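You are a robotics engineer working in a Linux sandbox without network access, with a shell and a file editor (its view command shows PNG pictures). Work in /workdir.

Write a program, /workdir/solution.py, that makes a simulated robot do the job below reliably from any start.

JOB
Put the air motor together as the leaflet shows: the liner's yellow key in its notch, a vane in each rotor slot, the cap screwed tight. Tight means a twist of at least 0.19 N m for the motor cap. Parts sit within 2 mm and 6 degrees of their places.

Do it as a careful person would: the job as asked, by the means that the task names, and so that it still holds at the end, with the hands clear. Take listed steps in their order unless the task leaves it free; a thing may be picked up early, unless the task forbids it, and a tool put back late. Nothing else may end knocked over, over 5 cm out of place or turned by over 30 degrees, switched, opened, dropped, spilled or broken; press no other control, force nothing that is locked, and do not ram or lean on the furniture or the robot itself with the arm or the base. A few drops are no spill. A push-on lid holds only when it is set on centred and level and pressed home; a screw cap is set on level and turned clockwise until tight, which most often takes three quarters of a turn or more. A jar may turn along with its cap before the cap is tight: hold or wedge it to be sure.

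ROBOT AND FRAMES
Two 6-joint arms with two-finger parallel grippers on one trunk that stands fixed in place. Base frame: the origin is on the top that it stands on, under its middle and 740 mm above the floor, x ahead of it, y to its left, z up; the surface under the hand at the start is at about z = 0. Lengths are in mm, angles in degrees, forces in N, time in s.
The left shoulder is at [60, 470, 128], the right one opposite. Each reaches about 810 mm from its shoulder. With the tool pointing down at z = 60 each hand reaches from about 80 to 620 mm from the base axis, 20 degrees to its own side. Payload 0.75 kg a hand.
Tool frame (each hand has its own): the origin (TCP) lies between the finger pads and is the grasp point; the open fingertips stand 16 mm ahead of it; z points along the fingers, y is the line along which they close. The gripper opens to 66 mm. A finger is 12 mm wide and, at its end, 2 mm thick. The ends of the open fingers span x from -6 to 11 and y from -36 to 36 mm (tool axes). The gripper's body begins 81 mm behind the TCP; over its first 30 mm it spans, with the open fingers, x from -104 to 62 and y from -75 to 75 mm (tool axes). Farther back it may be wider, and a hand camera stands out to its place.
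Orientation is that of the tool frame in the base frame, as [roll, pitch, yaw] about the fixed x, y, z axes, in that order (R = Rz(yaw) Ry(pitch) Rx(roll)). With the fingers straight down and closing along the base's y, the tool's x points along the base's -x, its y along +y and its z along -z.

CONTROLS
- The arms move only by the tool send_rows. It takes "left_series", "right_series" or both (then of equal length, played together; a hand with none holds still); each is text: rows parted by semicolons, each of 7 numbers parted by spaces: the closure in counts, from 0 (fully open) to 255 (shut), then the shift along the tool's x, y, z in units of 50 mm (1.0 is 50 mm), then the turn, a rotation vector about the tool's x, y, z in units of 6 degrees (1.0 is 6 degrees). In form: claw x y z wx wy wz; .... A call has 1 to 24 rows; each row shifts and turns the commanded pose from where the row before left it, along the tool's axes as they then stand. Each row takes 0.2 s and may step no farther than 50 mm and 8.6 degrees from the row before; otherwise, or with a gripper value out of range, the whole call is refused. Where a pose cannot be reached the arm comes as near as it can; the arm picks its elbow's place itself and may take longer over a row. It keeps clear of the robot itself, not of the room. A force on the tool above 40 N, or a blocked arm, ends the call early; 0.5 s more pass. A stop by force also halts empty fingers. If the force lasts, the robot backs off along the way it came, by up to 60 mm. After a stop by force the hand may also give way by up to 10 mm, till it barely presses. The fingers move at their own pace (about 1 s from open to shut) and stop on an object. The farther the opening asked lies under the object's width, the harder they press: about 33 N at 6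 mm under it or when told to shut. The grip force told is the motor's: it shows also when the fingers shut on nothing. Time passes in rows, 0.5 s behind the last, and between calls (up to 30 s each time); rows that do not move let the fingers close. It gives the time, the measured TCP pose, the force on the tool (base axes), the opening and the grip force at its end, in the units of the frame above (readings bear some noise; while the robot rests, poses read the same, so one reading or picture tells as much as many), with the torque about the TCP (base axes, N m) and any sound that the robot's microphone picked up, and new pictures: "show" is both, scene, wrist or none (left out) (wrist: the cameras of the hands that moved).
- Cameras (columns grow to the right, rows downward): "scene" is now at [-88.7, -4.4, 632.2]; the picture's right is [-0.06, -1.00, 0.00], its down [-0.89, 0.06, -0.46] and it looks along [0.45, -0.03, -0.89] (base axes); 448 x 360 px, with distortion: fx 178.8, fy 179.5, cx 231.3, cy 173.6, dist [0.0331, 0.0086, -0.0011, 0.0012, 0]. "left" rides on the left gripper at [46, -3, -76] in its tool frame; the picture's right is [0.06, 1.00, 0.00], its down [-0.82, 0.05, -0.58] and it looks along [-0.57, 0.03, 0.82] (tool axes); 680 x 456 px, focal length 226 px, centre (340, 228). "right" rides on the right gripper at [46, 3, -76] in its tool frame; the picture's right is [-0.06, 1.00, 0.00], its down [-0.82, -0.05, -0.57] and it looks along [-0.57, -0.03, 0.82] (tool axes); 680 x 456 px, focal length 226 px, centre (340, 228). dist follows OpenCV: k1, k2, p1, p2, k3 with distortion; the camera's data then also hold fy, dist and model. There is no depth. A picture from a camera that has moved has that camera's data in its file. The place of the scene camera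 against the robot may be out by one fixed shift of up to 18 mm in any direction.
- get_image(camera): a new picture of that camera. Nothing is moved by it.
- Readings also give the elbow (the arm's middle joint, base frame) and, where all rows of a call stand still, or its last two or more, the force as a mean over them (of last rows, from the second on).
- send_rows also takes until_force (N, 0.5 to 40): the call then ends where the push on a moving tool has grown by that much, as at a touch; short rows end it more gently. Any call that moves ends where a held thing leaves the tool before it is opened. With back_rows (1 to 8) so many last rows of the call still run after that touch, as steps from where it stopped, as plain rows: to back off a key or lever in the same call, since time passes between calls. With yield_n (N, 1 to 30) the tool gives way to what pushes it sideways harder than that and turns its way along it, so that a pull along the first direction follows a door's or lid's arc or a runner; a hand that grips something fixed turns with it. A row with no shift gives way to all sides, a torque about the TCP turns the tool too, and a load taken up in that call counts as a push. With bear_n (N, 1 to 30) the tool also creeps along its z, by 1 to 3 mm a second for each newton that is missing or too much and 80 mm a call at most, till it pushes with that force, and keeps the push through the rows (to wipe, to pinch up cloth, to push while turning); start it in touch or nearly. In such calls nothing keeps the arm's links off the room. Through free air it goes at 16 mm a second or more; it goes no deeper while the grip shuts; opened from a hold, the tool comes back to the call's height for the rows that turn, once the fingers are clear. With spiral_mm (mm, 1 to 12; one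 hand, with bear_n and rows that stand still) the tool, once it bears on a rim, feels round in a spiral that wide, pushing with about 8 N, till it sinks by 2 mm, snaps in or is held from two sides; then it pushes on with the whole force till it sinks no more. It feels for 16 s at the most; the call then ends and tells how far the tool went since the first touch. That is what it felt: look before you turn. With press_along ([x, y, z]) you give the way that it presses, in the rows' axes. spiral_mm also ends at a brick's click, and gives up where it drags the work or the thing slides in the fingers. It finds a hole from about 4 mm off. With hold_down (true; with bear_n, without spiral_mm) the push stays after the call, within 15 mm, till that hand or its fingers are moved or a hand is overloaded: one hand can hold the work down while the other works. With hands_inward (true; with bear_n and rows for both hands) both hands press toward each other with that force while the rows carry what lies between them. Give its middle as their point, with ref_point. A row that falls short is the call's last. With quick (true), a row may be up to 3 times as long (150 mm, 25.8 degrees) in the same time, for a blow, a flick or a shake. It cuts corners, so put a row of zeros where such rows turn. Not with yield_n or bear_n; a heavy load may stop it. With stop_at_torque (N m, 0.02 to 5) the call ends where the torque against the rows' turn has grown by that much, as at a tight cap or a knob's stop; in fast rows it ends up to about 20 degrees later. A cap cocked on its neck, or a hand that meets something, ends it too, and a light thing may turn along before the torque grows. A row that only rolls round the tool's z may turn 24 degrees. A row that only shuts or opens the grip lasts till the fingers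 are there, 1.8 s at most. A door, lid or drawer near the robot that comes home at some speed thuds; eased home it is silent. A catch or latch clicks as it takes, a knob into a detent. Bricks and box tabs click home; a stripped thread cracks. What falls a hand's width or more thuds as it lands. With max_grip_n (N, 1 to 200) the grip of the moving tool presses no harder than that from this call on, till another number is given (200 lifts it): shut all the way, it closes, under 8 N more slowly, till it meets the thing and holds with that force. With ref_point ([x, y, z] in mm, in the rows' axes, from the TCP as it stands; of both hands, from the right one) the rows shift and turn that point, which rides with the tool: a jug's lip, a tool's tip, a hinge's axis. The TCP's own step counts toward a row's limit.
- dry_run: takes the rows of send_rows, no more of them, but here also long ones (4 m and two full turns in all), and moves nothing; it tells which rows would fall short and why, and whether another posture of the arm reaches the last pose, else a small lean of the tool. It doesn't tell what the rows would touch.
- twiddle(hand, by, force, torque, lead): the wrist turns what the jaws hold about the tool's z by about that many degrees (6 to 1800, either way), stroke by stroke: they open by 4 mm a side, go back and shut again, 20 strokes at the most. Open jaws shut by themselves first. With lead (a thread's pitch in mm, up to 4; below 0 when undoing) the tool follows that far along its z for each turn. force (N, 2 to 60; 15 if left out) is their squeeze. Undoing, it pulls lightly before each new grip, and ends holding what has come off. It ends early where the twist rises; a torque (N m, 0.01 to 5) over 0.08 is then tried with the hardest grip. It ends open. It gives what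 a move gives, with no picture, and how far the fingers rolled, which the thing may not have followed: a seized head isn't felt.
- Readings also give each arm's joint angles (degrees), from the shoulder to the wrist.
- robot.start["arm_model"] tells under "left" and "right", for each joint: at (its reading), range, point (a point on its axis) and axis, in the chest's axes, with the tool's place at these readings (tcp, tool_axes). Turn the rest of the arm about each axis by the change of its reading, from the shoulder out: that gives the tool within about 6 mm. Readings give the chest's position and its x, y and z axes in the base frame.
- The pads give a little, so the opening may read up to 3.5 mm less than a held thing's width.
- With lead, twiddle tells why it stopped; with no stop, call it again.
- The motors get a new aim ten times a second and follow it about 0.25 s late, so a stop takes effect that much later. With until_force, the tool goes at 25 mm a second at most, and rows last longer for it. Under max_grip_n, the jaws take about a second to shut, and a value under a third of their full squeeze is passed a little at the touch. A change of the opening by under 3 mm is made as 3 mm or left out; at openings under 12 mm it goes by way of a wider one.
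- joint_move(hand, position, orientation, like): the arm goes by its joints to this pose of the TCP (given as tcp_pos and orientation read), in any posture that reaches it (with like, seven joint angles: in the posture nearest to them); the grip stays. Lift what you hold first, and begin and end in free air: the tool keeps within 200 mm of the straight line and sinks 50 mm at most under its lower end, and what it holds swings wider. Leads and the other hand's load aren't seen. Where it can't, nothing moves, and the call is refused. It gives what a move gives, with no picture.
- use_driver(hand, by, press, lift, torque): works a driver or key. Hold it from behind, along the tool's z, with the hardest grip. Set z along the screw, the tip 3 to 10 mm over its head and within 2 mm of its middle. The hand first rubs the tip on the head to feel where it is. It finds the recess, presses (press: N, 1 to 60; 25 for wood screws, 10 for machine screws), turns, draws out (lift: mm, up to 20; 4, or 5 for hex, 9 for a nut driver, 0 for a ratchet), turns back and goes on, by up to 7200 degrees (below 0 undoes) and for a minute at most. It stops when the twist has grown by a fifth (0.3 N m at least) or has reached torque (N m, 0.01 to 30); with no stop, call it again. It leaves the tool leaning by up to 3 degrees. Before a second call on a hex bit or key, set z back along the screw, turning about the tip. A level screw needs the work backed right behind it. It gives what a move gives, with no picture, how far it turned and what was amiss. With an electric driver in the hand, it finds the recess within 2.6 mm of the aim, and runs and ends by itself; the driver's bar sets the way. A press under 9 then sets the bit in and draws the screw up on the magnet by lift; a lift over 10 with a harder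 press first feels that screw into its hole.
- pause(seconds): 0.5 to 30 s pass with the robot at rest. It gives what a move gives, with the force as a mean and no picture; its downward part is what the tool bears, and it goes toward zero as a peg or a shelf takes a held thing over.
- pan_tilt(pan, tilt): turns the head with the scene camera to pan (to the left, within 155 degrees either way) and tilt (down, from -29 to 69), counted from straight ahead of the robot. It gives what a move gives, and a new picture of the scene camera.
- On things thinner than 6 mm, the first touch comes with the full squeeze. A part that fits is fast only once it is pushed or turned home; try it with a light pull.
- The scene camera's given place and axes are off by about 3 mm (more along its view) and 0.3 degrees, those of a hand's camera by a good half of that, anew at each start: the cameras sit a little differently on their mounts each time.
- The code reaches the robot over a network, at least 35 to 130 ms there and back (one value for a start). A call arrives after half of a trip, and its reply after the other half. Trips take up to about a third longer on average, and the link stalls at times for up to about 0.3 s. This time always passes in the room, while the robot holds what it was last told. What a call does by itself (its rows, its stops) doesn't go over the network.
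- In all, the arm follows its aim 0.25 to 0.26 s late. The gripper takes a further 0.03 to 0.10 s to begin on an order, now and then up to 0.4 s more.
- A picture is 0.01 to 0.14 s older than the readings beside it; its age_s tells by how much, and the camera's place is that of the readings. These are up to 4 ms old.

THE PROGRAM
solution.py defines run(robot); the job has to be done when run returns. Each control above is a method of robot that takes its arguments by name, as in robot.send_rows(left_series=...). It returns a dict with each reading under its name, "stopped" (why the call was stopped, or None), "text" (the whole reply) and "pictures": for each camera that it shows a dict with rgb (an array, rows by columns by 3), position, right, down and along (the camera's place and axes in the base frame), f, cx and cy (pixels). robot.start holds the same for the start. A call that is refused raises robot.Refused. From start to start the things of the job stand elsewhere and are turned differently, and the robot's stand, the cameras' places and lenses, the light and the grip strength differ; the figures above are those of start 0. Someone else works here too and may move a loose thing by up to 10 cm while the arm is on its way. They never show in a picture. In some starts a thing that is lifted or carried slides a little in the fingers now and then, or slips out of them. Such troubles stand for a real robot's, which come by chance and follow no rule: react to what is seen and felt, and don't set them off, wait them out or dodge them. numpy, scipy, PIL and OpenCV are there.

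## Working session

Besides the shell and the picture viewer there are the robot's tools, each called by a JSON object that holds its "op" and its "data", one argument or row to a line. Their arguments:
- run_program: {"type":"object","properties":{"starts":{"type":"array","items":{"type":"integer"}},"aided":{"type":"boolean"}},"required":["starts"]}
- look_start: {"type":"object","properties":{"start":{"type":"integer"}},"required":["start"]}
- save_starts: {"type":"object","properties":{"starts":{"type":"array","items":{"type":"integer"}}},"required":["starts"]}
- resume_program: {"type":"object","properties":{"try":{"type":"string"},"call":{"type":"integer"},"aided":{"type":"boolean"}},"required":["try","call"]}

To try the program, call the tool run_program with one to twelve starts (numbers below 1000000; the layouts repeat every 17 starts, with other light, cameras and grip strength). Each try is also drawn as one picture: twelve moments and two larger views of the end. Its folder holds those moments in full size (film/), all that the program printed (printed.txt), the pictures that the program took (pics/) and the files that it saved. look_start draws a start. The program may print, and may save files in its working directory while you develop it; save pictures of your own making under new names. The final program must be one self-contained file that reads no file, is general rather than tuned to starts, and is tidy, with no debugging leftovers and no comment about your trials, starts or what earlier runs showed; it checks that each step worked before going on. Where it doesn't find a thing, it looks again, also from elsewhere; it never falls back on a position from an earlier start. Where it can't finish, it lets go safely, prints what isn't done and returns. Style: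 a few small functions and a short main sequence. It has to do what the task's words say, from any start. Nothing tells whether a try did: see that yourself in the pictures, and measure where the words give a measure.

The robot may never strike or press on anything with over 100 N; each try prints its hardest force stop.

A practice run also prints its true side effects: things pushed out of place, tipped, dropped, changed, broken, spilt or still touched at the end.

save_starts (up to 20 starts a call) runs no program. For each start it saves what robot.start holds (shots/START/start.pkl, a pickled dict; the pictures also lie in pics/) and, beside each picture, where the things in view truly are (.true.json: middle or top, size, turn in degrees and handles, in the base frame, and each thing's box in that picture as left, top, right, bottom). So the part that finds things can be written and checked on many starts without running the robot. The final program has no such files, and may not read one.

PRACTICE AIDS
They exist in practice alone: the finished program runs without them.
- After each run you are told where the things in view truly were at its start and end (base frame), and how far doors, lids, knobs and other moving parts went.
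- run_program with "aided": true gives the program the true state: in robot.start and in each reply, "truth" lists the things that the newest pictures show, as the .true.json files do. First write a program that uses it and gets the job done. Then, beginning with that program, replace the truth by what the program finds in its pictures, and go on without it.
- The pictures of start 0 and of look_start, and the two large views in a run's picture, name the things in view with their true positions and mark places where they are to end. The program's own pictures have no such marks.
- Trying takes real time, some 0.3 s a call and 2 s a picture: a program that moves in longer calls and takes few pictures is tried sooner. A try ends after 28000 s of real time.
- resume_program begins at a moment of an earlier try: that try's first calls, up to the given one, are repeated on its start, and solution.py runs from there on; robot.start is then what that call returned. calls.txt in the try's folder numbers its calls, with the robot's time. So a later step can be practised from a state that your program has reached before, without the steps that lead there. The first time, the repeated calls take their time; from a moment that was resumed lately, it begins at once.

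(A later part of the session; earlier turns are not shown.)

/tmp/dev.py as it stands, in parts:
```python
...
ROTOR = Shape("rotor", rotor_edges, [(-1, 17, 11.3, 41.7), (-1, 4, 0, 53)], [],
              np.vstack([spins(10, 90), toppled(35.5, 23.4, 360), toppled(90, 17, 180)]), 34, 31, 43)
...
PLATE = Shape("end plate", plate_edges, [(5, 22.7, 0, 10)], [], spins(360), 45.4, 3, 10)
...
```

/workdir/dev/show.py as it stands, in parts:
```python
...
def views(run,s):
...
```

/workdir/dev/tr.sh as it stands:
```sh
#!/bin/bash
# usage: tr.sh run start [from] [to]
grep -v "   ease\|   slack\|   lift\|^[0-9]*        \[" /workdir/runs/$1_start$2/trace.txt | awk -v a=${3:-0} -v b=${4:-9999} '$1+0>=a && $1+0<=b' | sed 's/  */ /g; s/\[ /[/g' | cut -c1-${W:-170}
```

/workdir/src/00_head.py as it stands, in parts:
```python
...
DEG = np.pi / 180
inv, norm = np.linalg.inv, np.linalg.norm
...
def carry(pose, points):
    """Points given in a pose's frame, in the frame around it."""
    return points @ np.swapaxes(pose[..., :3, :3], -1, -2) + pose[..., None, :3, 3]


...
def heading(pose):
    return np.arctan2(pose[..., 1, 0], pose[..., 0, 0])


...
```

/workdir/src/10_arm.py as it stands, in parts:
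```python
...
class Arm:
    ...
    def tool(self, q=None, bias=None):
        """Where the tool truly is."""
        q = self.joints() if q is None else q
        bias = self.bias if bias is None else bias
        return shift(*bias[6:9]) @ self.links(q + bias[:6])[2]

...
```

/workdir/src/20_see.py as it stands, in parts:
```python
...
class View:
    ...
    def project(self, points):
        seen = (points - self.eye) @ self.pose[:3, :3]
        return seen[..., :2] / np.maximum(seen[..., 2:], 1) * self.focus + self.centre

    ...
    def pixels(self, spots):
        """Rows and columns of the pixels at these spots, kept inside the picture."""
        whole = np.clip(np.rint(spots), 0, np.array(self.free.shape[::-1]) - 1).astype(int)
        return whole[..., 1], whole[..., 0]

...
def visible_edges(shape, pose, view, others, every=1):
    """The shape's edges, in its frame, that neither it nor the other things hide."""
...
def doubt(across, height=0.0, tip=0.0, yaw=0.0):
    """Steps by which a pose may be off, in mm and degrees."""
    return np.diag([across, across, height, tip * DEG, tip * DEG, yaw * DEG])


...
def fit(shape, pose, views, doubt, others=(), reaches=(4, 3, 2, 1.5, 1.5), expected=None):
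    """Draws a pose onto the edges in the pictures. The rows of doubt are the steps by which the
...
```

```bash
cd /workdir; cat src/60_work.py; cat dev/tail.py; cat dev/sum.py
```

```text
# ------------------------------------------------------------------ close looks

def move_along(things, pose):
    """Notes a new pose for the first thing. The others ride with it."""
    move = pose @ inv(things[0].pose)
    for thing in things:
        if thing.pose is not None:
            thing.pose = move @ thing.pose


def sight_block(bench, view, reach):
    block, others = bench.block, bench.things(bench.block)
    guess = best_match(BLOCK, block.pose @ turn(2, np.array([-3, 0, 3]) * DEG), grid(reach, 1.5), [view], 1.5, others)[1]
    seen = fit(BLOCK, guess, [view], doubt(3, 1.5, 0.1, 3), others)
    trace('  block', round(seen.share, 2), gap(seen.pose, block.pose) * U)
    if seen.share > 0.6:
        move_along(bench.loose([block, *bench.vanes]), seen.pose)


def sight_motor(bench, view, *held):
    """Finds out where this hand sees the housing, and how the rotor stands in it."""
    housing, rotor = bench.housing, bench.rotor
    seen = fit(HOUSING, housing.pose, [view], doubt(0.7, 0.7, 0.02, 0.2), [*bench.things(housing), *held])
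    trace('  housing', round(seen.share, 2), gap(seen.pose, housing.pose) * U)
    if seen.share > 0.5:
        move_along([housing, *bench.fitted], seen.pose)
    if rotor in bench.fitted and bench.plate not in (*bench.fitted, *held):
        others, steps = [*bench.things(rotor), *held], 11 if len(bench.fitted) == 1 else 5
        guess = best_match(ROTOR, rotor.pose @ turn(2, np.arange(-steps, steps + 1) * 4 * DEG), grid(1, 1), [view], 1.2, others)[1]
        seen = fit(ROTOR, guess, [view], doubt(0.7, 0.3, 0.1, 5), others)
        trace('  rotor', round(seen.share, 2), gap(seen.pose, rotor.pose) * U)
        if seen.share > 0.45:
            move_along([rotor, *(vane for vane in bench.vanes if vane in bench.fitted)], seen.pose)


def accept(thing, seen, least):
    """Takes a sighting for the part's pose, or else counts the part as missing."""
    if seen.share < least:
        thing.misses.append(middle(thing))
        thing.pose = None
        raise Trouble(f"the {thing.shape.name} is not where it was")
    thing.pose = seen.pose


def look_around(bench, spot):
    """Close pictures of a spot on the table from three sides."""
    arm, views = bench.nearest_arm(spot), []
    arm.grip(OPEN)
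    for yaw in (0, -110, 110, 55, -55):
        q = viewpoints(arm, spot + [0, 0, 20], yaw, 20, 95)
        q = q[crowding(bench, arm, q, OPEN, []) < 2]
        if len(q) and len(views) < 3:
            travel(bench, arm, arm.tool(q[0]))
            views.append(arm.look())
            trace('  around', yaw, shown(arm, 'around', []))
    return views


def inspect(bench, thing):
    """Finds out how a loose part stands or lies."""
    shape, others, views = thing.shape, bench.things(thing), look_around(bench, middle(thing))
    if not views:
        return
    guesses = [thing.pose, *shift(*middle(thing)) @ shape.rests]
    guesses = [pose for _, pose in matches(shape, guesses, grid(24, 2), views, 2.0, others)[:6]]
    if shape is LINER:
        guesses.append(best_match(KEY, guesses[0] @ spins(3), grid(2, 1), views, 1.2, others)[1])
    fits = [fit(shape, guess, views, doubt(3, 1, 2 if tilt(guess) > 0.2 else 0.3, 10), others, FAR_FIT) for guess in guesses]
    seen = max(fits, key=lambda seen: seen.share)
    trace('  inspect', shape.name, np.array([f.share for f in fits]), gap(seen.pose, thing.pose) * U, 'tilt', round(tilt(seen.pose) / DEG), shown(bench.nearest_arm(middle(thing)), 'inspect', [(shape, seen.pose)], look=True))
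    accept(thing, seen, 0.35)


def sight(bench, arm, thing, reach):
    """Finds out where this hand sees a loose part, within that reach of where it is expected."""
    view, shape, others = arm.look(), thing.shape, bench.things(thing)
    if shape is VANE:
        sight_block(bench, view, 2 * reach)
    guess = best_match(shape, [thing.pose], grid(reach, 0.75), [view], 1.2, others)[1]
    spread = doubt(1, 0.4, 0.5, 0.5) if shape is VANE else doubt(3, 1, 1.5 if tilt(guess) > 0.2 else 0.3, 5)
    seen = fit(shape, guess, [view], spread, others)
    trace('  sight', shape.name, round(seen.share, 2), gap(seen.pose, thing.pose) * U, shown(arm, 'sight', [(shape, seen.pose)]))
    accept(thing, seen, 0.38)


def sight_held(bench, thing):
    """Finds out how the part sits in the fingers, in which it may have slid or swivelled."""
    arm, shape, others = thing.arm, thing.shape, bench.things()
    view, tool = arm.look(), arm.tool()
    if not holds(arm, shape):
        raise Trouble(f"the {shape.name} has slipped out")
    steps = [1, 0.5, 1, 0, 0, 0] if shape is VANE else [1.5, 0.5, 1.5, 0.6 * DEG, 3 * DEG, 2 * DEG]
    spread = np.diag(steps) @ np.kron(np.eye(2), tool[:3, :3].T)
    seen = fit(shape, tool @ thing.held, [view], spread, others)
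    if shape is not VANE:  # a vane shows edge-on, which tells no more than where its end is
        slips = tool @ PAD @ turn(1, np.arange(-24, 25, 4) * DEG) @ inv(PAD) @ thing.held
        guess = best_match(shape, slips, grid(8, 1)[:, [0, 2, 1]] @ tool[:3, :3].T, [view], 1.5, others)[1]
        slipped = fit(shape, guess, [view], spread, others)
        seen = slipped if slipped.share > seen.share + 0.08 else seen
    trace('  held', shape.name, round(seen.share, 2), gap(inv(tool) @ seen.pose, thing.held) * U, 'w', arm.width(), shown(arm, 'held', [(shape, seen.pose)]))
    if shape is not VANE and seen.share < 0.3:
        raise Trouble(f"the {shape.name} can't be made out in the fingers")
    thing.held, thing.pose = inv(tool) @ seen.pose, seen.pose
    return view


def check_seated(bench, arm, thing, tolerance):
    """Looks whether a part that was let go shows in its seat. If not, it counts as loose again."""
    view, heights = arm.look(), np.arange(-2, 16, 0.5)
    sight_motor(bench, view)
    score, pose = best_match(thing.shape, [thing.pose], grid(0.7, 0.7, heights), [view], 1.0, bench.things(thing))
    trace(' done', thing.shape.name, round(score, 2), 'height', round(pose[2, 3] - thing.pose[2, 3], 1), shown(arm, 'done', [(thing.shape, thing.pose)]))
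    if score < 0.2 or pose[2, 3] > thing.pose[2, 3] + tolerance:
        bench.fitted.remove(thing)
        thing.pose = pose if score >= 0.2 else None
        raise Trouble(f"the {thing.shape.name} is not in its seat")


# ------------------------------------------------------------------ taking a part

def holds(arm, shape):
    return arm.claw == 255 and max(shape.width - 4.5, 0.9) < arm.width() < shape.width + 2


def find(bench, thing):
    if thing.pose is None or not all_in_place(bench):
        survey(bench)
    if thing.pose is None:
        raise Trouble(f"the {thing.shape.name} was not found")
    if thing.shape is not VANE:
        inspect(bench, thing)


def approach(bench, thing, goals):
    """Brings an open hand just above a part, looking and planning until both agree."""
    for looks in range(5):
        clear = shift(z=thing.shape.top - thing.shape.hold + (20 if tilt(thing.pose) > 0.2 else 6))
        cost, arm, thing.pose, grip = plan(bench, thing, thing.pose, goals)
        if arm is None:
            raise Trouble(f"no hand can get at the {thing.shape.name}")
        stand = arm.backed(clear @ thing.pose @ grip, RUN_UP)
        trace(' plan', thing.shape.name, round(cost, 2), arm.side, 'lean', round(np.arcsin(stand[2, 0]) / -DEG), 'q', arm.solve(thing.pose @ grip) / DEG)
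        if looks and norm(gap(stand, arm.tool(arm.aim)) * [1, 1, 0.3, 40, 40, 40]) < 12:
            run_down(arm, clear @ thing.pose @ grip, PAD[:, 3])
            return arm, grip
        arm.grip(opening(thing.shape))
        travel(bench, arm, stand)
        sight(bench, arm, thing, 6)
    raise Trouble(f"the {thing.shape.name} won't show clearly")


def take(bench, thing, goals):
    arm, grip = approach(bench, thing, goals)
    sight(bench, arm, thing, 2)
    if norm(gap(thing.pose @ grip, arm.tool())[:2]) > 3 or arm.ease(thing.pose @ grip, PAD[:, 3])[2] < -2.5:
        raise Trouble(f"the fingers did not get round the {thing.shape.name}")
    arm.grip(0)
    trace('  grip', arm.width(), arm.reading[arm.side + '_grip_force'], gap(arm.tool(), thing.pose @ grip) * U)
    if not holds(arm, thing.shape):
        raise Trouble(f"the fingers missed the {thing.shape.name}")
    held = inv(arm.tool()) @ thing.pose
    off_middle = carry(held, np.array([[0, 0, thing.shape.hold]]))[0, 1]
    thing.arm, thing.held, thing.taken_from = arm, shift(y=-off_middle) @ held, thing.pose
    arm.lift(28)
    view = sight_held(bench, thing)
    if thing.shape is VANE:
        sight_block(bench, view, 9)


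# ------------------------------------------------------------------ putting a part

ENTRY = {"rotor": 9.8, "liner": 33.5, "vane": 33.4, "end plate": 9.2, "cap": 34}  # how far above its seat a part enters
RELEASE = {"rotor": 0, "liner": 0, "vane": 14, "end plate": 0, "cap": -1}  # and how far above it the fingers open


def seats(bench, thing):
    """The poses in which a part may end."""
    housing = bench.housing.pose
    if thing.shape is ROTOR:  # slots aslant to the arm that brings the vanes, so that it can lean along each
        slants = turn(2, bearing(bench.arms[0], housing[:, 3]) + np.array([38, 45, 52]) * DEG)[:, None] @ QUARTERS
        return shift(*housing[:3, 3] + [0, 0, FLOOR - 9.8]) @ slants.reshape(-1, 4, 4)
    if thing.shape is LINER:
        return housing @ shift(z=FLOOR) @ spins(360)
    if thing.shape is VANE:
        return bench.rotor.pose @ QUARTERS[bench.vanes.index(thing)] @ shift(11.9, 0, 9.8) @ spins(180)
    if thing.shape is PLATE:
        return shift(*(bench.rotor.pose - housing)[:2, 3]) @ housing @ shift(z=LINER_TOP) @ spins(15)
    return housing @ shift(z=CAP_ON) @ spins(15)


def line_up(bench, thing):
    """Brings the held part to just above where it enters, and gives its seat."""
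    arm, above = thing.arm, shift(z=ENTRY[thing.shape.name] + 2)
    for _ in range(3):
        travel(bench, arm, arm.backed(above @ best_goal(bench, thing, seats(bench, thing)) @ inv(thing.held), RUN_UP))
        sight_motor(bench, sight_held(bench, thing), thing)
        seat = best_goal(bench, thing, seats(bench, thing))
        run_down(arm, above @ seat @ inv(thing.held), thing.held[:, 3])
        sight_held(bench, thing)
        miss = gap(above @ seat, thing.pose)
        trace('  gate', miss * U, 'q', arm.joints() / DEG)
        if norm(miss[:2]) < 1.3 and norm(miss[3:]) < 2.5 * DEG:
            break
    return seat


def lower(thing, pose):
    """Eases the held part down to a pose, with a wiggle where it catches, and stops pressing there."""
    arm, lag = thing.arm, thing.arm.aim - thing.arm.joints()
    for wiggles in range(3):
        if wiggles:
            trace('  WIGGLE', shown(arm, 'wiggle', [(thing.shape, pose)], look=True))
            arm.wiggle(8 * DEG)
        if arm.ease(pose @ inv(thing.held), thing.held[:, 3])[2] > -3:
            return arm.play([arm.joints() + lag])
    raise Trouble(f"the {thing.shape.name} does not go in")


def let_go(thing, pose):
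    arm, thing.arm, thing.pose = thing.arm, None, pose
    arm.grip(min(thing.shape.width + 12, OPEN))
    arm.lift(34)


def set_down(bench, thing, pose):
    arm, gate = thing.arm, shift(z=16) @ pose
    travel(bench, arm, arm.backed(gate @ inv(thing.held), RUN_UP))
    sight_held(bench, thing)
    run_down(arm, gate @ inv(thing.held), thing.held[:, 3])
    lower(thing, pose)
    let_go(thing, pose)
    park(arm)


def install(bench, thing):
    """Takes a part to its seat, by way of a better spot if it lies awkwardly."""
    def goals(_):
        return seats(bench, thing)

    if thing.arm is None:
        find(bench, thing)
        if thing.shape is not VANE and plan(bench, thing, thing.pose, goals).effort > AWKWARD:
            moves = stopovers(bench, thing, goals)
            take(bench, thing, lambda pose: moves @ pose)
            set_down(bench, thing, best_goal(bench, thing, moves @ thing.taken_from))
            inspect(bench, thing)
        take(bench, thing, goals)
    arm, seat = thing.arm, line_up(bench, thing)
    lower(thing, shift(z=RELEASE[thing.shape.name]) @ seat)
    let_go(thing, seat)
    bench.fitted.append(thing)
    check_seated(bench, arm, thing, np.inf if thing.shape is VANE else 5)
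    park(arm)


# ------------------------------------------------------------------ screwing the cap

def stroke(bench, arm, grip):
    """From where to where the last joint can turn with the hand on the cap."""
    q = np.tile(arm.solve(grip), (29, 1))
    q[:, 5] = np.linspace(-140, 140, 29) * DEG
    free = np.isfinite(effort(bench, arm, arm.tool(q), OPEN, bench.fitted))
    span = max((list(run) for able, run in groupby(range(29), free.item) if able), key=len, default=[])
    return q[span, 5]


def turn_cap(arm, start, end):
    """Turns the cap, stroke by stroke, until it resists. Gives the twist that it then bears."""
    for _ in range(int(6 * 360 * DEG / (end - start))):
        idle = abs(arm.roll(start))
        arm.grip(0)
        if not holds(arm, CAP):
            raise Trouble("the fingers missed the cap")
        twists = [0]
        while arm.aim[5] < end:
            twists.append(arm.roll(arm.aim[5] + (20 if twists[-1] < 0.1 else 5) * DEG) - idle)
            if min(twists[-2:]) > 0.3 or min(twists[-12:]) > 0.22:
                trace('  tight', _, round(idle, 2), np.array(twists))
                return min(twists[-2:])
        trace('  stroke', _, round(idle, 2), np.array(twists), arm.tool()[:3, 3])
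        arm.grip(OPEN)
    raise Trouble("the cap turns without getting tight")


def screw_tight(bench, cap):
    if cap not in bench.fitted:
        install(bench, cap)
    tip = np.array([0, 0, 15, 1])
    arm = bench.nearest_arm(bench.housing.pose[:, 3])
    grips = seats(bench, cap)[0] @ shift(z=CAP.hold) @ downward(np.arange(0, 360, 15) * DEG) @ shift(z=-tip[2])
    span = stroke(bench, arm, grips[0])
    trace(' screw', arm.side, span[[0, -1]] / DEG, arm.solve(grips[0]) / DEG)
    if len(span) < 7:
        raise Trouble("there is no room to turn the cap")
    grip = grips[np.argmin(np.abs(arm.solve(grips)[:, 5] - span.mean()))]
    arm.grip(OPEN)
    travel(bench, arm, arm.backed(shift(z=21) @ grip, RUN_UP))
    run_down(arm, shift(z=21) @ grip, tip)
    if arm.ease(grip, tip)[2] < -3:
        raise Trouble("the fingers did not get round the cap")
    turn_cap(arm, span[0], span[-1])
    arm.grip(OPEN)
    arm.lift(40)
    cap.pose = shift(z=CAP_HOME - CAP_ON) @ seats(bench, cap)[0]
    check_seated(bench, arm, cap, 5)
    park(arm)


# ------------------------------------------------------------------ the job

def withdraw(bench):
    """Both hands up and clear, with a part that is still held, or else with open fingers."""
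    for arm in bench.arms:
        held = [thing for thing in bench.parts if thing.arm is arm]
        if not held and arm.claw == 255:
            arm.grip(min(arm.width() + 14, OPEN))
        if arm.tool()[2, 3] < 160:
            arm.lift(35)
        park(arm)
        for thing in held:
            if not holds(arm, thing.shape):
                thing.arm = thing.pose = None


def put_back(bench, things):
    """Sets down, where it came from, whichever of these things is still held."""
    for thing in things:
        if thing.arm is not None:
            set_down(bench, thing, thing.taken_from)


def insist(bench, step, *arguments, tries=6):
    """Whether a step worked out. After a trouble the hands draw back and try it again."""
    for attempt in range(tries):
        try:
            if attempt:
                withdraw(bench)
            if attempt in (2, 4):
                put_back(bench, [bench.rotor, bench.liner, bench.plate, bench.cap])
            step(bench, *arguments)
            return True
        except Trouble as trouble:
            print(f"Trouble: {trouble}.")
            trace('TROUBLE', trouble)
    return False


def run(robot):
    bench = Bench(robot)
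    keep(bench)
    steps = [("find the housing", calibrate), *((f"fit the {part.shape.name}", install, part) for part in bench.parts),
             ("screw the cap tight", screw_tight, bench.cap)]
    while steps and insist(bench, *steps[0][1:]):
        steps.pop(0)
    if steps:
        insist(bench, withdraw, tries=2)
        insist(bench, put_back, bench.parts, tries=2)
    print("Not done: " + ", ".join(step[0] for step in steps) + "." if steps else "The air motor is together and its cap is tight.")


# ---- development only
import pickle, time, traceback
np.set_printoptions(precision=2, suppress=True, linewidth=220)
U = np.array([1, 1, 1, 57.3, 57.3, 57.3]); LOG = []; STATE = {}
def trace(*a):
    with open('trace.txt', 'a') as f: print(STATE.get('n', 0), *a, file=f)
def keep(bench): STATE['bench'] = bench
def shown(arm, tag, items, look=False):
    if True:
        r = arm.reading | arm.robot.get_image(camera=arm.side) if look else arm.reading; t = r.get('truth', []); B = STATE['bench']
        LOG.append([arm.side, tag, {k: v for k, v in r.items() if k != 'pictures'} | {'pictures': {arm.side: dict(r['pictures'][arm.side], rgb=cv2.imencode('.png', r['pictures'][arm.side]['rgb'])[1])}},
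                    [(s.name, p) for s, p in items], [(t.shape.name, t.pose) for t in B.things()], STATE.get('n', 0)])
    key = {'rotor': 'slotted', 'vane': 'vane', 'end plate': 'plate'}.get(items[0][0].name, items[0][0].name) if items else 'zzz'
    c = items[0][1][:3, 3] if items else None
    t = [x for x in t if key in x['name']]
    if items and key == 'vane': t = sorted([x for x in t if 'block' not in x['name']], key=lambda x: norm(np.array(x['centre'][:2]) - c[:2]))[:1] + [x for x in t if 'block' in x['name']]
    return ' '.join(f"T{[int(v) for v in x['centre']]} y{x['yaw']:.0f} t{x['tilt']}" for x in t)
class Counted:
    def __init__(s, r): s.r = r; s.start = r.start; s.Refused = r.Refused
    def __getattr__(s, k):
        def call(**a):
            STATE['n'] = STATE.get('n', 0) + 1
            t = time.time()
            try: return getattr(s.r, k)(**a)
            finally: STATE['t'] = STATE.get('t', 0) + time.time() - t
        return call
_run = run
def run(robot):
    t = time.time()
    try: _run(Counted(robot))
    except Exception: trace(traceback.format_exc()); raise
    finally:
        B = STATE['bench']; trace('end', round(time.time() - t), 'robot', round(STATE['t']))
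        pickle.dump((robot.start, LOG, B.housing.pose, [(A.bias, A.mount) for A in B.arms]), open('log.pkl', 'wb'))
import sys,re,glob,numpy as np
def vec(s): return np.array(re.search(r'\[([^\]]*)\]',s).group(1).split(),float)
for d in sorted(glob.glob(f'/workdir/runs/{sys.argv[1]}_start*'),key=lambda d:int(d.split('start')[1])):
    if len(sys.argv)>2 and d.split('start')[1] not in sys.argv[2:]: continue
    L=[re.sub(' +',' ',l.strip()) for l in open(d+'/trace.txt')];out=[];gates=[];done=[];insp=[];low=[]
    for l in L:
        w=l.split()
        if len(w)<2 or not w[0].isdigit(): 
            if 'Error' in l: out.append(l)
            continue
        k=w[1];l2=l.replace('end plate','plate');w=l2.split()
        if k=='TROUBLE': out.append(l)
        if k=='WIGGLE': out.append(l)
        if k=='gate': g=vec(l);gates.append(f'{np.hypot(*g[:2]):.1f}'+('!' if np.linalg.norm(g[3:])>2.5 else '')+(f'z{g[2]:.0f}' if abs(g[2])>2 else ''))
        if k=='done': done.append(f"{w[2][0]}{w[3]}/{w[5]}");gates.append('|')
        if k=='inspect': insp.append(f'{w[2][0]}{vec(l).max():.2f}')
        if k=='sight' and float(w[3])<.55: low.append(f'{w[0]}:sight {w[2]} {w[3]}')
        if k=='held':
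            g=vec(l)
            if np.linalg.norm(g[:3])>1.5 or np.linalg.norm(g[3:])>2.2: out.append(f'{w[0]} slip {w[2]} {w[3]} {g.round(1)}')
            elif float(w[3])<.5 and w[2]!='vane': low.append(f'{w[0]}:held {w[2]} {w[3]}')
        if k in('housing','rotor') and float(w[2])<.45: low.append(f'{w[0]}:{k} {w[2]}')
        if k=='tight': out.append(f'{w[0]} tight stroke {w[2]} {vec(l)[-6:]}')
    print('==',d.split('/')[-1],L[-1],'| insp',*insp,'\n  gates',*gates,'\n  done',*done)
    if low: print('  low',', '.join(low))
    for o in out: print('  ',o[:150])
```

```bash
cd /workdir; cat dev/show.py; ls dev; python3 dev/sum.py 025
```

```text
from util import *
load('src/00_head.py','src/10_arm.py','src/20_see.py','src/30_shapes.py')
SH={s.name:s for s in (MAST,HOUSING,BLOCK,ROTOR,LINER,VANE,PLATE,CAP)}
def views(run,s):
    start,log,H,cal=pickle.load(open(f'runs/{run}_start{s}/log.pkl','rb'))
    arms={}
    for k,side in enumerate(('left','right')):
        A=arms[side]=Arm(Fake(start),side);A.bias=cal[k][0];A.mount=cal[k][1]
    out=[]
    for e in log:
        if e[0]=='scene':
            p=e[1]
            if p['rgb'].ndim<3: p['rgb']=cv2.imdecode(p['rgb'],1)
            v=View(p,shift(*(e[2] if len(e)>2 and int(run)>22 else (0,0,0)))@camera_pose(p),np.median(p['rgb'][100:200,140:300],(0,1)));v.rgb=p['rgb'];v.name='scene';v.t=None;v.truth=[];v.n=e[-1] if int(run)>22 else 0
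        else:
            A=arms[e[0]];A.reading=A.reading|e[2];p=e[2]['pictures'][A.side]
            if p['rgb'].ndim<3: p['rgb']=cv2.imdecode(p['rgb'],1)
            v=View(p,A.camera(),A.white);v.rgb=p['rgb'];v.name=e[1];v.t=e[3] if len(e)>3 else None;v.truth=e[2].get('truth',[]);v.tool=A.tool();v.side=A.side;v.width=A.width()
            if len(e)>5: v.things=[(SH[n],q) for n,q in e[4] if n in SH];v.n=e[5];v.items=[(SH.get(n,VANE),q) for n,q in e[3]]
            for sg in (1,-1): v.cover(carry(A.tool(),finger_outline(A.width(),sg)),3)
        v.start=s;out.append(v)
    return H,out
if __name__=='__main__':   # show.py run start n n n ...
    H,V=views(sys.argv[1],sys.argv[2]);ns=[int(a) for a in sys.argv[3:]];ims=[]
    for v in V:
        if v.n in ns:
            if getattr(v,'items',None): ims.append(draw(v,[(s,p,[t for t in v.things if norm(t[1]-p)>8]) for s,p in v.items],box=(220,165),scale=2,label=f'{v.n} {v.name}'))
            else: ims.append(cv2.resize(v.rgb[...,::-1],(440,330),interpolation=cv2.INTER_AREA))
    cv2.imwrite('view/a.png',tile(ims,min(3,len(ims))))
build.sh
fing.py
fit1.py
hmodel.py
key.py
kin.py
pmodel.py
q.py
q2.py
reach.py
rot.py
rot2.py
rot3.py
show.py
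sum.py
t1.py
t2.py
t3.py
t4.py
t5.py
tail.py
tr.sh
util.py
vane.py
z.py
== 025_start0 699 end 686 robot 627 | insp r0.77 l0.81 p0.92 c0.32 c0.95 
  gates 0.9 | 0.6 | 0.6 | 1.2 | 1.9 0.9 | 1.2 | 0.8 | 0.2 | | 
  done r0.63/1.5 l0.71/0.5 v0.72/0.0 v0.72/3.0 v0.74/2.5 v0.81/-0.5 p0.96/-0.5 c0.8/1.0 c0.73/-0.5
   218 slip vane 0.95 [-1.5  0.2 -0.3 -0.   0.   0. ]
   467 slip plate 0.88 [ 0.5  0.   2.4  0.   1.3 -0. ]
   504 TROUBLE the cap is not where it was
   691 tight stroke 3 [0.07 0.09 0.04 0.08 0.35 0.35]
== 025_start7 678 end 618 robot 558 | insp r0.80 l0.91 p0.92 c0.93 
  gates 1.1 | 0.7 | 1.0 | 0.8 | 0.4 | 0.2 | 0.4 | 0.2 | | 
  done r0.65/-0.5 l0.62/0.0 v0.79/1.5 v0.74/-1.5 v0.71/-1.0 v0.74/-2.0 p0.96/-1.0 c0.76/-0.5 c0.76/0.0
   668 tight stroke 3 [0.04 0.01 0.33 0.27 0.32 0.6 ]
== 025_start15 659 end 640 robot 582 | insp r0.67 l0.91 p0.93 c0.68 
  gates 1.2 | 1.0 | 1.2 | 0.8 | 0.4 | 0.5 | 0.5 | 0.8 | | 
  done r0.62/0.0 l0.67/-1.0 v0.66/-1.0 v0.67/-0.5 v0.8/-2.0 v0.69/-2.0 p0.96/-2.0 c0.81/0.0 c0.78/-0.5
   341 WIGGLE T[242, -113, 112] y82 t2 T[129, 157, 8] y-116 t0
   345 WIGGLE T[242, -113, 112] y83 t2 T[129, 157, 8] y-116 t0
   650 tight stroke 3 [0.07 0.14 0.2  0.26 0.34 0.33]
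== 025_start16 774 end 736 robot 664 | insp r0.79 r0.73 l0.95 p0.92 c0.95 
  gates 0.6 | 0.8 | 2.1 1.5 1.0 | 0.8z2 | 2.5 1.7z-4 1.7z-5 | 1.4 1.2 | 0.1 | 1.0 | | 
  done r0.75/-1.0 l0.62/1.5 v0.8/2.0 v0.77/-1.0 v0.64/3.5 v0.67/0.5 p0.97/-2.0 c0.83/1.5 c0.75/1.0
  low 648:housing 0.44
   169 TROUBLE the left arm refused a move: it found no way there; nothing moved
   765 tight stroke 3 [0.06 0.11 0.04 0.1  0.37 0.38]
```

```bash
cd /workdir; cat > dev/cnt.py <<'E'
from show import *
import sys
for s in sys.argv[2:]:
    H,V=views(sys.argv[1],s)
    for v in V:
        if v.name in('held','done') and hasattr(v,'things'):
            R=[p for sh,p in v.things if sh is ROTOR and p[2,3]>40]
            if not R or any(sh is PLATE and p[2,3]>50 for sh,p in v.things+v.items): continue
            others=[(sh,p) for sh,p in v.things if sh is not ROTOR]+[(sh,p) for sh,p in v.items if sh is not ROTOR]
            if norm((v.tool-R[0])[:2,3])>60: continue
            rows=visible_edges(ROTOR,R[0],v,others);rows=rows[v.free[v.pixels(v.project(carry(R[0],rows[:,:3])))]>0]
            f=fit(ROTOR,R[0],[v],doubt(.7,.3,.1,5),others)
            C=inv(f.firmness+inv(doubt(.7,.3,.1,50)**2))
            tr=[t for t in v.truth if 'slotted' in t['name']]
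            print(s,v.n,v.name,v.items[0][0].name,'n',len(rows),'share',round(f.share,2),'sd yaw',round(np.sqrt(C[5,5])/DEG,2),'yaw',round(heading(f.pose)/DEG%90,1),'true',[round(t['yaw']%90,1) for t in tr], 'lean',round(np.arcsin(v.tool[2,0])/-DEG))
E
cd /workdir; PYTHONPATH=dev python3 dev/cnt.py 025 0 7 15 16
```

```text
Traceback (most recent call last):
  File "/workdir/dev/cnt.py", line 1, in <module>
    from show import *
  File "/workdir/dev/show.py", line 1, in <module>
    from util import *
  File "/workdir/dev/util.py", line 3, in <module>
    from tile import tile
  File "/workdir/tile.py", line 1, in <module>
    import sys, cv2, numpy as np
ModuleNotFoundError: No module named 'cv2'
```

```bash
cd /workdir; echo $PYTHONPATH; python3 dev/cnt.py 025 0 7 15 16
```

```text
0 112 done rotor n 233 share 0.74 sd yaw 0.31 yaw 80.9 true [80.0] lean -1
0 161 held liner n 154 share 0.87 sd yaw 0.54 yaw 81.1 true [80.0] lean 13
0 169 held liner n 95 share 0.57 sd yaw 0.71 yaw 81.0 true [80.0] lean 14
0 191 done liner n 185 share 0.86 sd yaw 0.29 yaw 80.8 true [80.0] lean 15
0 222 held vane n 187 share 0.83 sd yaw 0.38 yaw 80.7 true [80.0] lean 25
0 230 held vane n 153 share 0.89 sd yaw 0.29 yaw 80.6 true [80.0] lean 25
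0 244 done vane n 166 share 0.81 sd yaw 0.29 yaw 79.9 true [79.0] lean 24
0 275 held vane n 186 share 0.8 sd yaw 0.48 yaw 80.6 true [79.0] lean 19
0 282 held vane n 74 share 0.72 sd yaw 0.62 yaw 80.8 true [79.0] lean 19
0 302 done vane n 162 share 0.75 sd yaw 0.47 yaw 80.7 true [79.0] lean 19
0 333 held vane n 166 share 0.79 sd yaw 0.55 yaw 80.1 true [79.0] lean 19
0 340 held vane n 74 share 0.84 sd yaw 0.53 yaw 80.2 true [79.0] lean 19
0 342 held vane n 133 share 0.8 sd yaw 0.58 yaw 79.9 true [79.0] lean 18
0 350 held vane n 80 share 0.85 sd yaw 0.51 yaw 80.2 true [79.0] lean 19
0 365 done vane n 162 share 0.75 sd yaw 0.42 yaw 81.1 true [80.0] lean 20
0 396 held vane n 190 share 0.78 sd yaw 0.37 yaw 81.2 true [80.0] lean 23
0 403 held vane n 160 share 0.67 sd yaw 0.39 yaw 81.2 true [80.0] lean 24
0 421 done vane n 188 share 0.71 sd yaw 0.32 yaw 81.3 true [80.0] lean 25
7 117 done rotor n 264 share 0.82 sd yaw 0.29 yaw 80.9 true [81.0] lean 20
7 166 held liner n 155 share 0.6 sd yaw 0.76 yaw 81.3 true [81.0] lean 1
7 174 held liner n 134 share 0.57 sd yaw 0.67 yaw 80.7 true [81.0] lean 1
7 198 done liner n 210 share 0.73 sd yaw 0.36 yaw 81.4 true [81.0] lean 1
7 230 held vane n 170 share 0.77 sd yaw 0.43 yaw 81.2 true [81.0] lean 29
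7 237 held vane n 153 share 0.84 sd yaw 0.33 yaw 81.1 true [81.0] lean 29
7 264 done vane n 187 share 0.78 sd yaw 0.25 yaw 81.9 true [82.0] lean 31
7 295 held vane n 189 share 0.74 sd yaw 0.48 yaw 82.7 true [82.0] lean 19
7 303 held vane n 90 share 0.79 sd yaw 0.59 yaw 82.4 true [82.0] lean 19
7 322 done vane n 162 share 0.76 sd yaw 0.5 yaw 81.9 true [82.0] lean 20
7 354 held vane n 193 share 0.72 sd yaw 0.45 yaw 81.6 true [82.0] lean 13
7 362 held vane n 82 share 0.81 sd yaw 0.54 yaw 81.8 true [82.0] lean 14
7 379 done vane n 162 share 0.75 sd yaw 0.42 yaw 81.9 true [82.0] lean 15
7 411 held vane n 184 share 0.79 sd yaw 0.38 yaw 81.7 true [82.0] lean 24
7 419 held vane n 155 share 0.71 sd yaw 0.38 yaw 81.6 true [82.0] lean 24
7 437 done vane n 187 share 0.73 sd yaw 0.33 yaw 81.2 true [81.0] lean 25
15 116 done rotor n 237 share 0.77 sd yaw 0.28 yaw 70.8 true [70.0] lean 16
15 162 held liner n 140 share 0.68 sd yaw 0.92 yaw 71.6 true [70.0] lean 5
15 169 held liner n 116 share 0.68 sd yaw 0.75 yaw 70.5 true [70.0] lean 5
15 188 done liner n 203 share 0.77 sd yaw 0.3 yaw 70.7 true [70.0] lean 5
15 219 held vane n 185 share 0.8 sd yaw 0.49 yaw 71.1 true [70.0] lean 19
15 226 held vane n 99 share 0.85 sd yaw 0.52 yaw 71.3 true [70.0] lean 19
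15 243 done vane n 160 share 0.79 sd yaw 0.45 yaw 70.8 true [70.0] lean 20
15 273 held vane n 159 share 0.84 sd yaw 0.53 yaw 70.5 true [70.0] lean 24
15 280 held vane n 100 share 0.81 sd yaw 0.52 yaw 70.6 true [70.0] lean 24
15 295 done vane n 160 share 0.82 sd yaw 0.43 yaw 70.4 true [69.0] lean 25
15 328 held vane n 5 share 0.42 sd yaw 3.8 yaw 72.5 true [69.0] lean -30
15 337 held vane n 9 share 0.5 sd yaw 3.2 yaw 80.9 true [69.0] lean -30
15 363 done vane n 93 share 0.61 sd yaw 0.62 yaw 70.8 true [70.0] lean -27
15 396 held vane n 208 share 0.65 sd yaw 0.34 yaw 70.7 true [70.0] lean 19
15 404 held vane n 179 share 0.75 sd yaw 0.32 yaw 70.7 true [70.0] lean 19
15 423 done vane n 188 share 0.72 sd yaw 0.32 yaw 71.1 true [70.0] lean 20
16 198 done rotor n 228 share 0.66 sd yaw 0.36 yaw 75.2 true [73.0] lean -46
16 245 held liner n 126 share 0.51 sd yaw 1.01 yaw 74.7 true [73.0] lean 0
16 253 held liner n 132 share 0.61 sd yaw 0.64 yaw 75.3 true [73.0] lean 1
16 270 done liner n 210 share 0.75 sd yaw 0.33 yaw 74.8 true [73.0] lean 1
16 302 held vane n 191 share 0.8 sd yaw 0.3 yaw 74.5 true [73.0] lean 29
16 308 held vane n 149 share 0.86 sd yaw 0.33 yaw 74.7 true [73.0] lean 29
16 310 held vane n 183 share 0.87 sd yaw 0.28 yaw 74.5 true [73.0] lean 27
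16 315 held vane n 153 share 0.88 sd yaw 0.32 yaw 74.7 true [73.0] lean 29
16 317 held vane n 183 share 0.84 sd yaw 0.28 yaw 74.5 true [73.0] lean 27
16 323 held vane n 152 share 0.87 sd yaw 0.3 yaw 74.6 true [73.0] lean 29
16 349 done vane n 170 share 0.86 sd yaw 0.27 yaw 74.8 true [74.0] lean 33
16 378 held vane n 169 share 0.83 sd yaw 0.36 yaw 74.8 true [74.0] lean 34
16 384 held vane n 148 share 0.85 sd yaw 0.33 yaw 74.9 true [74.0] lean 34
16 402 done vane n 164 share 0.8 sd yaw 0.3 yaw 74.7 true [73.0] lean 35
16 434 held vane n 170 share 0.76 sd yaw 0.47 yaw 74.7 true [73.0] lean 24
16 441 held vane n 90 share 0.74 sd yaw 0.58 yaw 74.9 true [73.0] lean 24
16 443 held vane n 163 share 0.75 sd yaw 0.44 yaw 74.7 true [73.0] lean 22
16 448 held vane n 106 share 0.81 sd yaw 0.51 yaw 75.0 true [73.0] lean 24
16 450 held vane n 159 share 0.77 sd yaw 0.45 yaw 74.8 true [73.0] lean 22
16 455 held vane n 106 share 0.81 sd yaw 0.5 yaw 75.0 true [73.0] lean 24
16 474 done vane n 161 share 0.77 sd yaw 0.43 yaw 74.1 true [73.0] lean 25
16 502 held vane n 162 share 0.8 sd yaw 0.53 yaw 73.8 true [73.0] lean 29
16 508 held vane n 99 share 0.73 sd yaw 0.58 yaw 74.2 true [73.0] lean 29
16 510 held vane n 139 share 0.76 sd yaw 0.54 yaw 73.9 true [73.0] lean 28
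16 518 held vane n 107 share 0.8 sd yaw 0.53 yaw 74.2 true [73.0] lean 30
16 535 done vane n 156 share 0.72 sd yaw 0.44 yaw 75.8 true [75.0] lean 30
```

```bash
cd /workdir; dev/tr.sh 025 16 428 475 | cut -c1-200
```

```text
430 held vane 0.95 [-0.99 0.01 -0.19 -0. 0. -0. ] w 1.9 T[336, 177, 49] y-24 t0 T[328, 160, 8] y-114 t0
430 block 0.98 [0.83 1.62 0.19 0. 0. 0.01]
434 held vane 0.95 [0.2 -0.01 0.08 -0. -0. -0. ] w 1.9 T[283, -79, 169] y-106 t1 T[328, 160, 8] y-114 t0
434 housing 0.87 [1.09 -0.23 -0.43 -0. 0. 0.02]
434 rotor 0.75 [-0.22 0.27 0.02 -0.01 -0. -0.03]
441 held vane 0.95 [0.13 0.12 -0.14 0. -0. 0. ] w 1.9 T[297, -87, 113] y-106 t1 T[328, 160, 8] y-114 t0
441 gate [1.9 -1.59 0.69 -0.77 -0.41 0.17] q [-62.45 39.71 50.3 -16.99 69.51 45.17]
443 held vane 0.95 [-0.03 -0.11 -0.06 0. -0. 0. ] w 1.9 T[284, -80, 145] y-106 t3 T[328, 160, 8] y-114 t0
443 housing 0.85 [-0.01 -0.46 -0.09 -0. 0. -0.04]
443 rotor 0.77 [0.04 0.08 0.06 -0. 0. -0.04]
448 held vane 0.95 [0.29 -0. -0.08 0. -0. 0. ] w 1.9 T[298, -87, 117] y-106 t1 T[328, 160, 8] y-114 t0
448 gate [0.42 -1.66 -3.71 -0.64 -0.25 0.11] q [-62.37 39.89 49.16 -16.88 70.27 45.03]
450 held vane 0.95 [-0.17 -0.01 -0.05 0. -0. -0. ] w 1.9 T[284, -80, 143] y-106 t3 T[328, 160, 8] y-114 t0
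450 housing 0.85 [-0.13 0.22 -0.11 -0. 0. 0. ]
450 rotor 0.76 [-0.08 -0.16 -0.03 -0.02 -0. 0.12]
455 held vane 0.95 [0.25 0.03 -0.06 0. -0. 0. ] w 1.9 T[298, -87, 118] y-106 t1 T[328, 160, 8] y-114 t0
455 gate [0.06 -1.7 -5. -0.78 -0.21 -0.07] q [-62.44 39.91 48.89 -16.64 70.48 44.56]
474 housing 0.86 [0.09 0.09 0. -0. -0. 0.04]
474 rotor 0.77 [0.1 -0.08 0.07 -0. 0. -0.68]
474 done vane 0.64 height 3.5 T[299, -89, 79] y-107 t0 T[328, 160, 8] y-114 t0
```

```bash
cd /workdir; dev/tr.sh 025 15 326 365 | cut -c1-200
```

```text
328 held vane 0.0 [-0. 0. 0. -0. -0. 0.] w 1.8 T[244, -126, 172] y71 t1 T[129, 157, 8] y-116 t0
328 housing 0.72 [0.17 0.18 0.12 -0. -0. 0. ]
328 rotor 0.45 [-0.04 -1.13 -0. -0.01 0.01 10.7 ]
337 held vane 0.0 [-0. 0. 0. 0. -0. -0.] w 1.8 T[242, -113, 115] y82 t1 T[129, 157, 8] y-116 t0
337 gate [-0.12 -0.4 0.46 0.39 -0.15 0.19] q [66.72 33.25 64.82 -10.9 113.63 -13.47]
341 WIGGLE T[242, -113, 112] y82 t2 T[129, 157, 8] y-116 t0
345 WIGGLE T[242, -113, 112] y83 t2 T[129, 157, 8] y-116 t0
363 housing 0.81 [0.13 0.56 -0.2 -0. -0. -0.02]
363 rotor 0.6 [0.68 0.97 0.02 0.01 -0.01 -10.05]
363 done vane 0.8 height -2.0 T[241, -111, 79] y69 t0 T[129, 157, 8] y-116 t0
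```

```bash
cd /workdir; awk '$1>=433 && $1<=472' runs/025_start16/trace.txt | grep -E 'ease|slack|lift' | sed 's/  */ /g' | cut -c1-140; echo; awk '$1>=326 && $1<=362' runs/025_start15/trace.txt | grep -E 'ease|WIG' | sed 's/  */ /g' | cut -c1-140
```

```text
436 ease [ 4.67 -2.04 -19.12] push 0.0 [1.7, -2.7, 3.2]
437 ease [ 3.69 -1.05 -14.12] push -0.5 [0.4, -3.2, 4.5]
438 ease [ 3. -0.15 -9.53] push -0.6 [1.9, -2.6, 3.8]
439 ease [ 2.13 -1.08 -2.68] push -2.7 [0.5, -1.2, 3.2]
440 ease [ 2.15 -1.45 0.66] push -3.0 [-3.3, 5.4, 0.5]
445 ease [ 7.08 -2.92 -7.27] push 0.0 [4.2, -8.3, 3.8]
446 ease [ 2.94 -2.33 -7.59] push 7.5 [-1.8, 0.1, 2.8]
447 ease [ 0.61 -1.57 -4.47] push 9.3 [2.2, -2.9, 4.0]
452 ease [ 6.67 -2.52 -6.56] push 0.0 [2.6, -6.2, 3.3]
453 ease [ 2.8 -1.8 -6.47] push 6.9 [2.9, -4.2, 3.9]
454 ease [ 0.25 -1.46 -5.34] push 10.3 [-0.1, -0.9, 3.0]
455 ease [ 0.06 -1.7 -26.4 ] push 0.0 [0.1, 0.0, 1.7]
456 ease [ -0.45 -0.59 -21.19] push -0.9 [1.9, -3.5, 3.3]
457 ease [ -0.83 -0.61 -18.22] push 0.5 [1.4, -3.5, 4.4]
458 ease [ -0.64 -0.75 -12.35] push -0.7 [2.2, -3.5, 4.5]
459 ease [-0.69 -0.35 -9.06] push 0.3 [0.2, -2.7, 5.0]
460 ease [-0.7 0.65 -5.36] push 1.1 [-0.2, -2.0, 5.2]
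461 ease [-0.39 0.11 -0.01] push -0.4 [2.5, -3.5, 4.3]
472 slack 9 [ 1.02 -0.18 6.46 -0.35 -0.1 -0.33]

330 ease [ -3.05 3.23 -20.4 ] push 0.0 [1.3, 1.3, 2.7]
331 ease [ -2.44 3.2 -15.6 ] push -0.3 [1.0, 1.5, 3.2]
332 ease [ -2.15 2.17 -10.71] push -0.7 [1.6, 1.8, 3.6]
333 ease [-1.48 1.88 -7.51] push 0.8 [1.3, 0.9, 3.5]
334 ease [-0.18 0.75 -3.73] push 1.3 [1.1, 1.5, 3.1]
335 ease [ 0.17 0.21 -1.43] push 1.2 [1.2, -0.6, 2.7]
336 ease [-0.12 -0.4 0.26] push 0.5 [0.6, 0.3, 2.4]
337 ease [ -0.12 -0.4 -20.94] push 0.0 [-0.5, -0.9, 1.6]
338 ease [ 0.18 -0.47 -18.03] push 1.8 [3.1, 6.5, 10.4]
339 ease [ 0.24 -0.3 -17.93] push 6.5 [4.3, 9.3, 18.2]
340 ease [ 0.28 -0.31 -18. ] push 11.2 [2.5, 7.2, 22.6]
341 WIGGLE T[242, -113, 112] y82 t2 T[129, 157, 8] y-116 t0
342 ease [ 0.94 -0.7 -17.98] push 0.0 [1.1, 4.6, 22.9]
343 ease [ 0.98 -0.59 -17.99] push 5.0 [2.4, 7.2, 27.5]
344 ease [ 0.91 -0.58 -17.98] push 10.0 [1.5, 8.7, 33.1]
345 WIGGLE T[242, -113, 112] y83 t2 T[129, 157, 8] y-116 t0
346 ease [ -0.1 -1.69 -16.46] push 0.0 [-2.1, 0.0, 28.3]
347 ease [ -0.05 -1.66 -16.36] push 4.3 [1.4, 6.0, 35.4]
348 ease [ -0.39 -1.39 -12.76] push 5.6 [2.3, 8.6, 34.7]
349 ease [-0.12 -1.18 -8.26] push 5.7 [2.8, 10.0, 35.1]
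350 ease [-0.36 -0.82 -4.75] push 7.1 [2.0, 8.3, 35.5]
351 ease [-0.55 -0.7 -2.25] push 7.8 [0.9, 6.8, 36.4]
352 ease [-0.55 -0.77 -1.85] push 9.4 [1.6, 4.7, 35.5]
```

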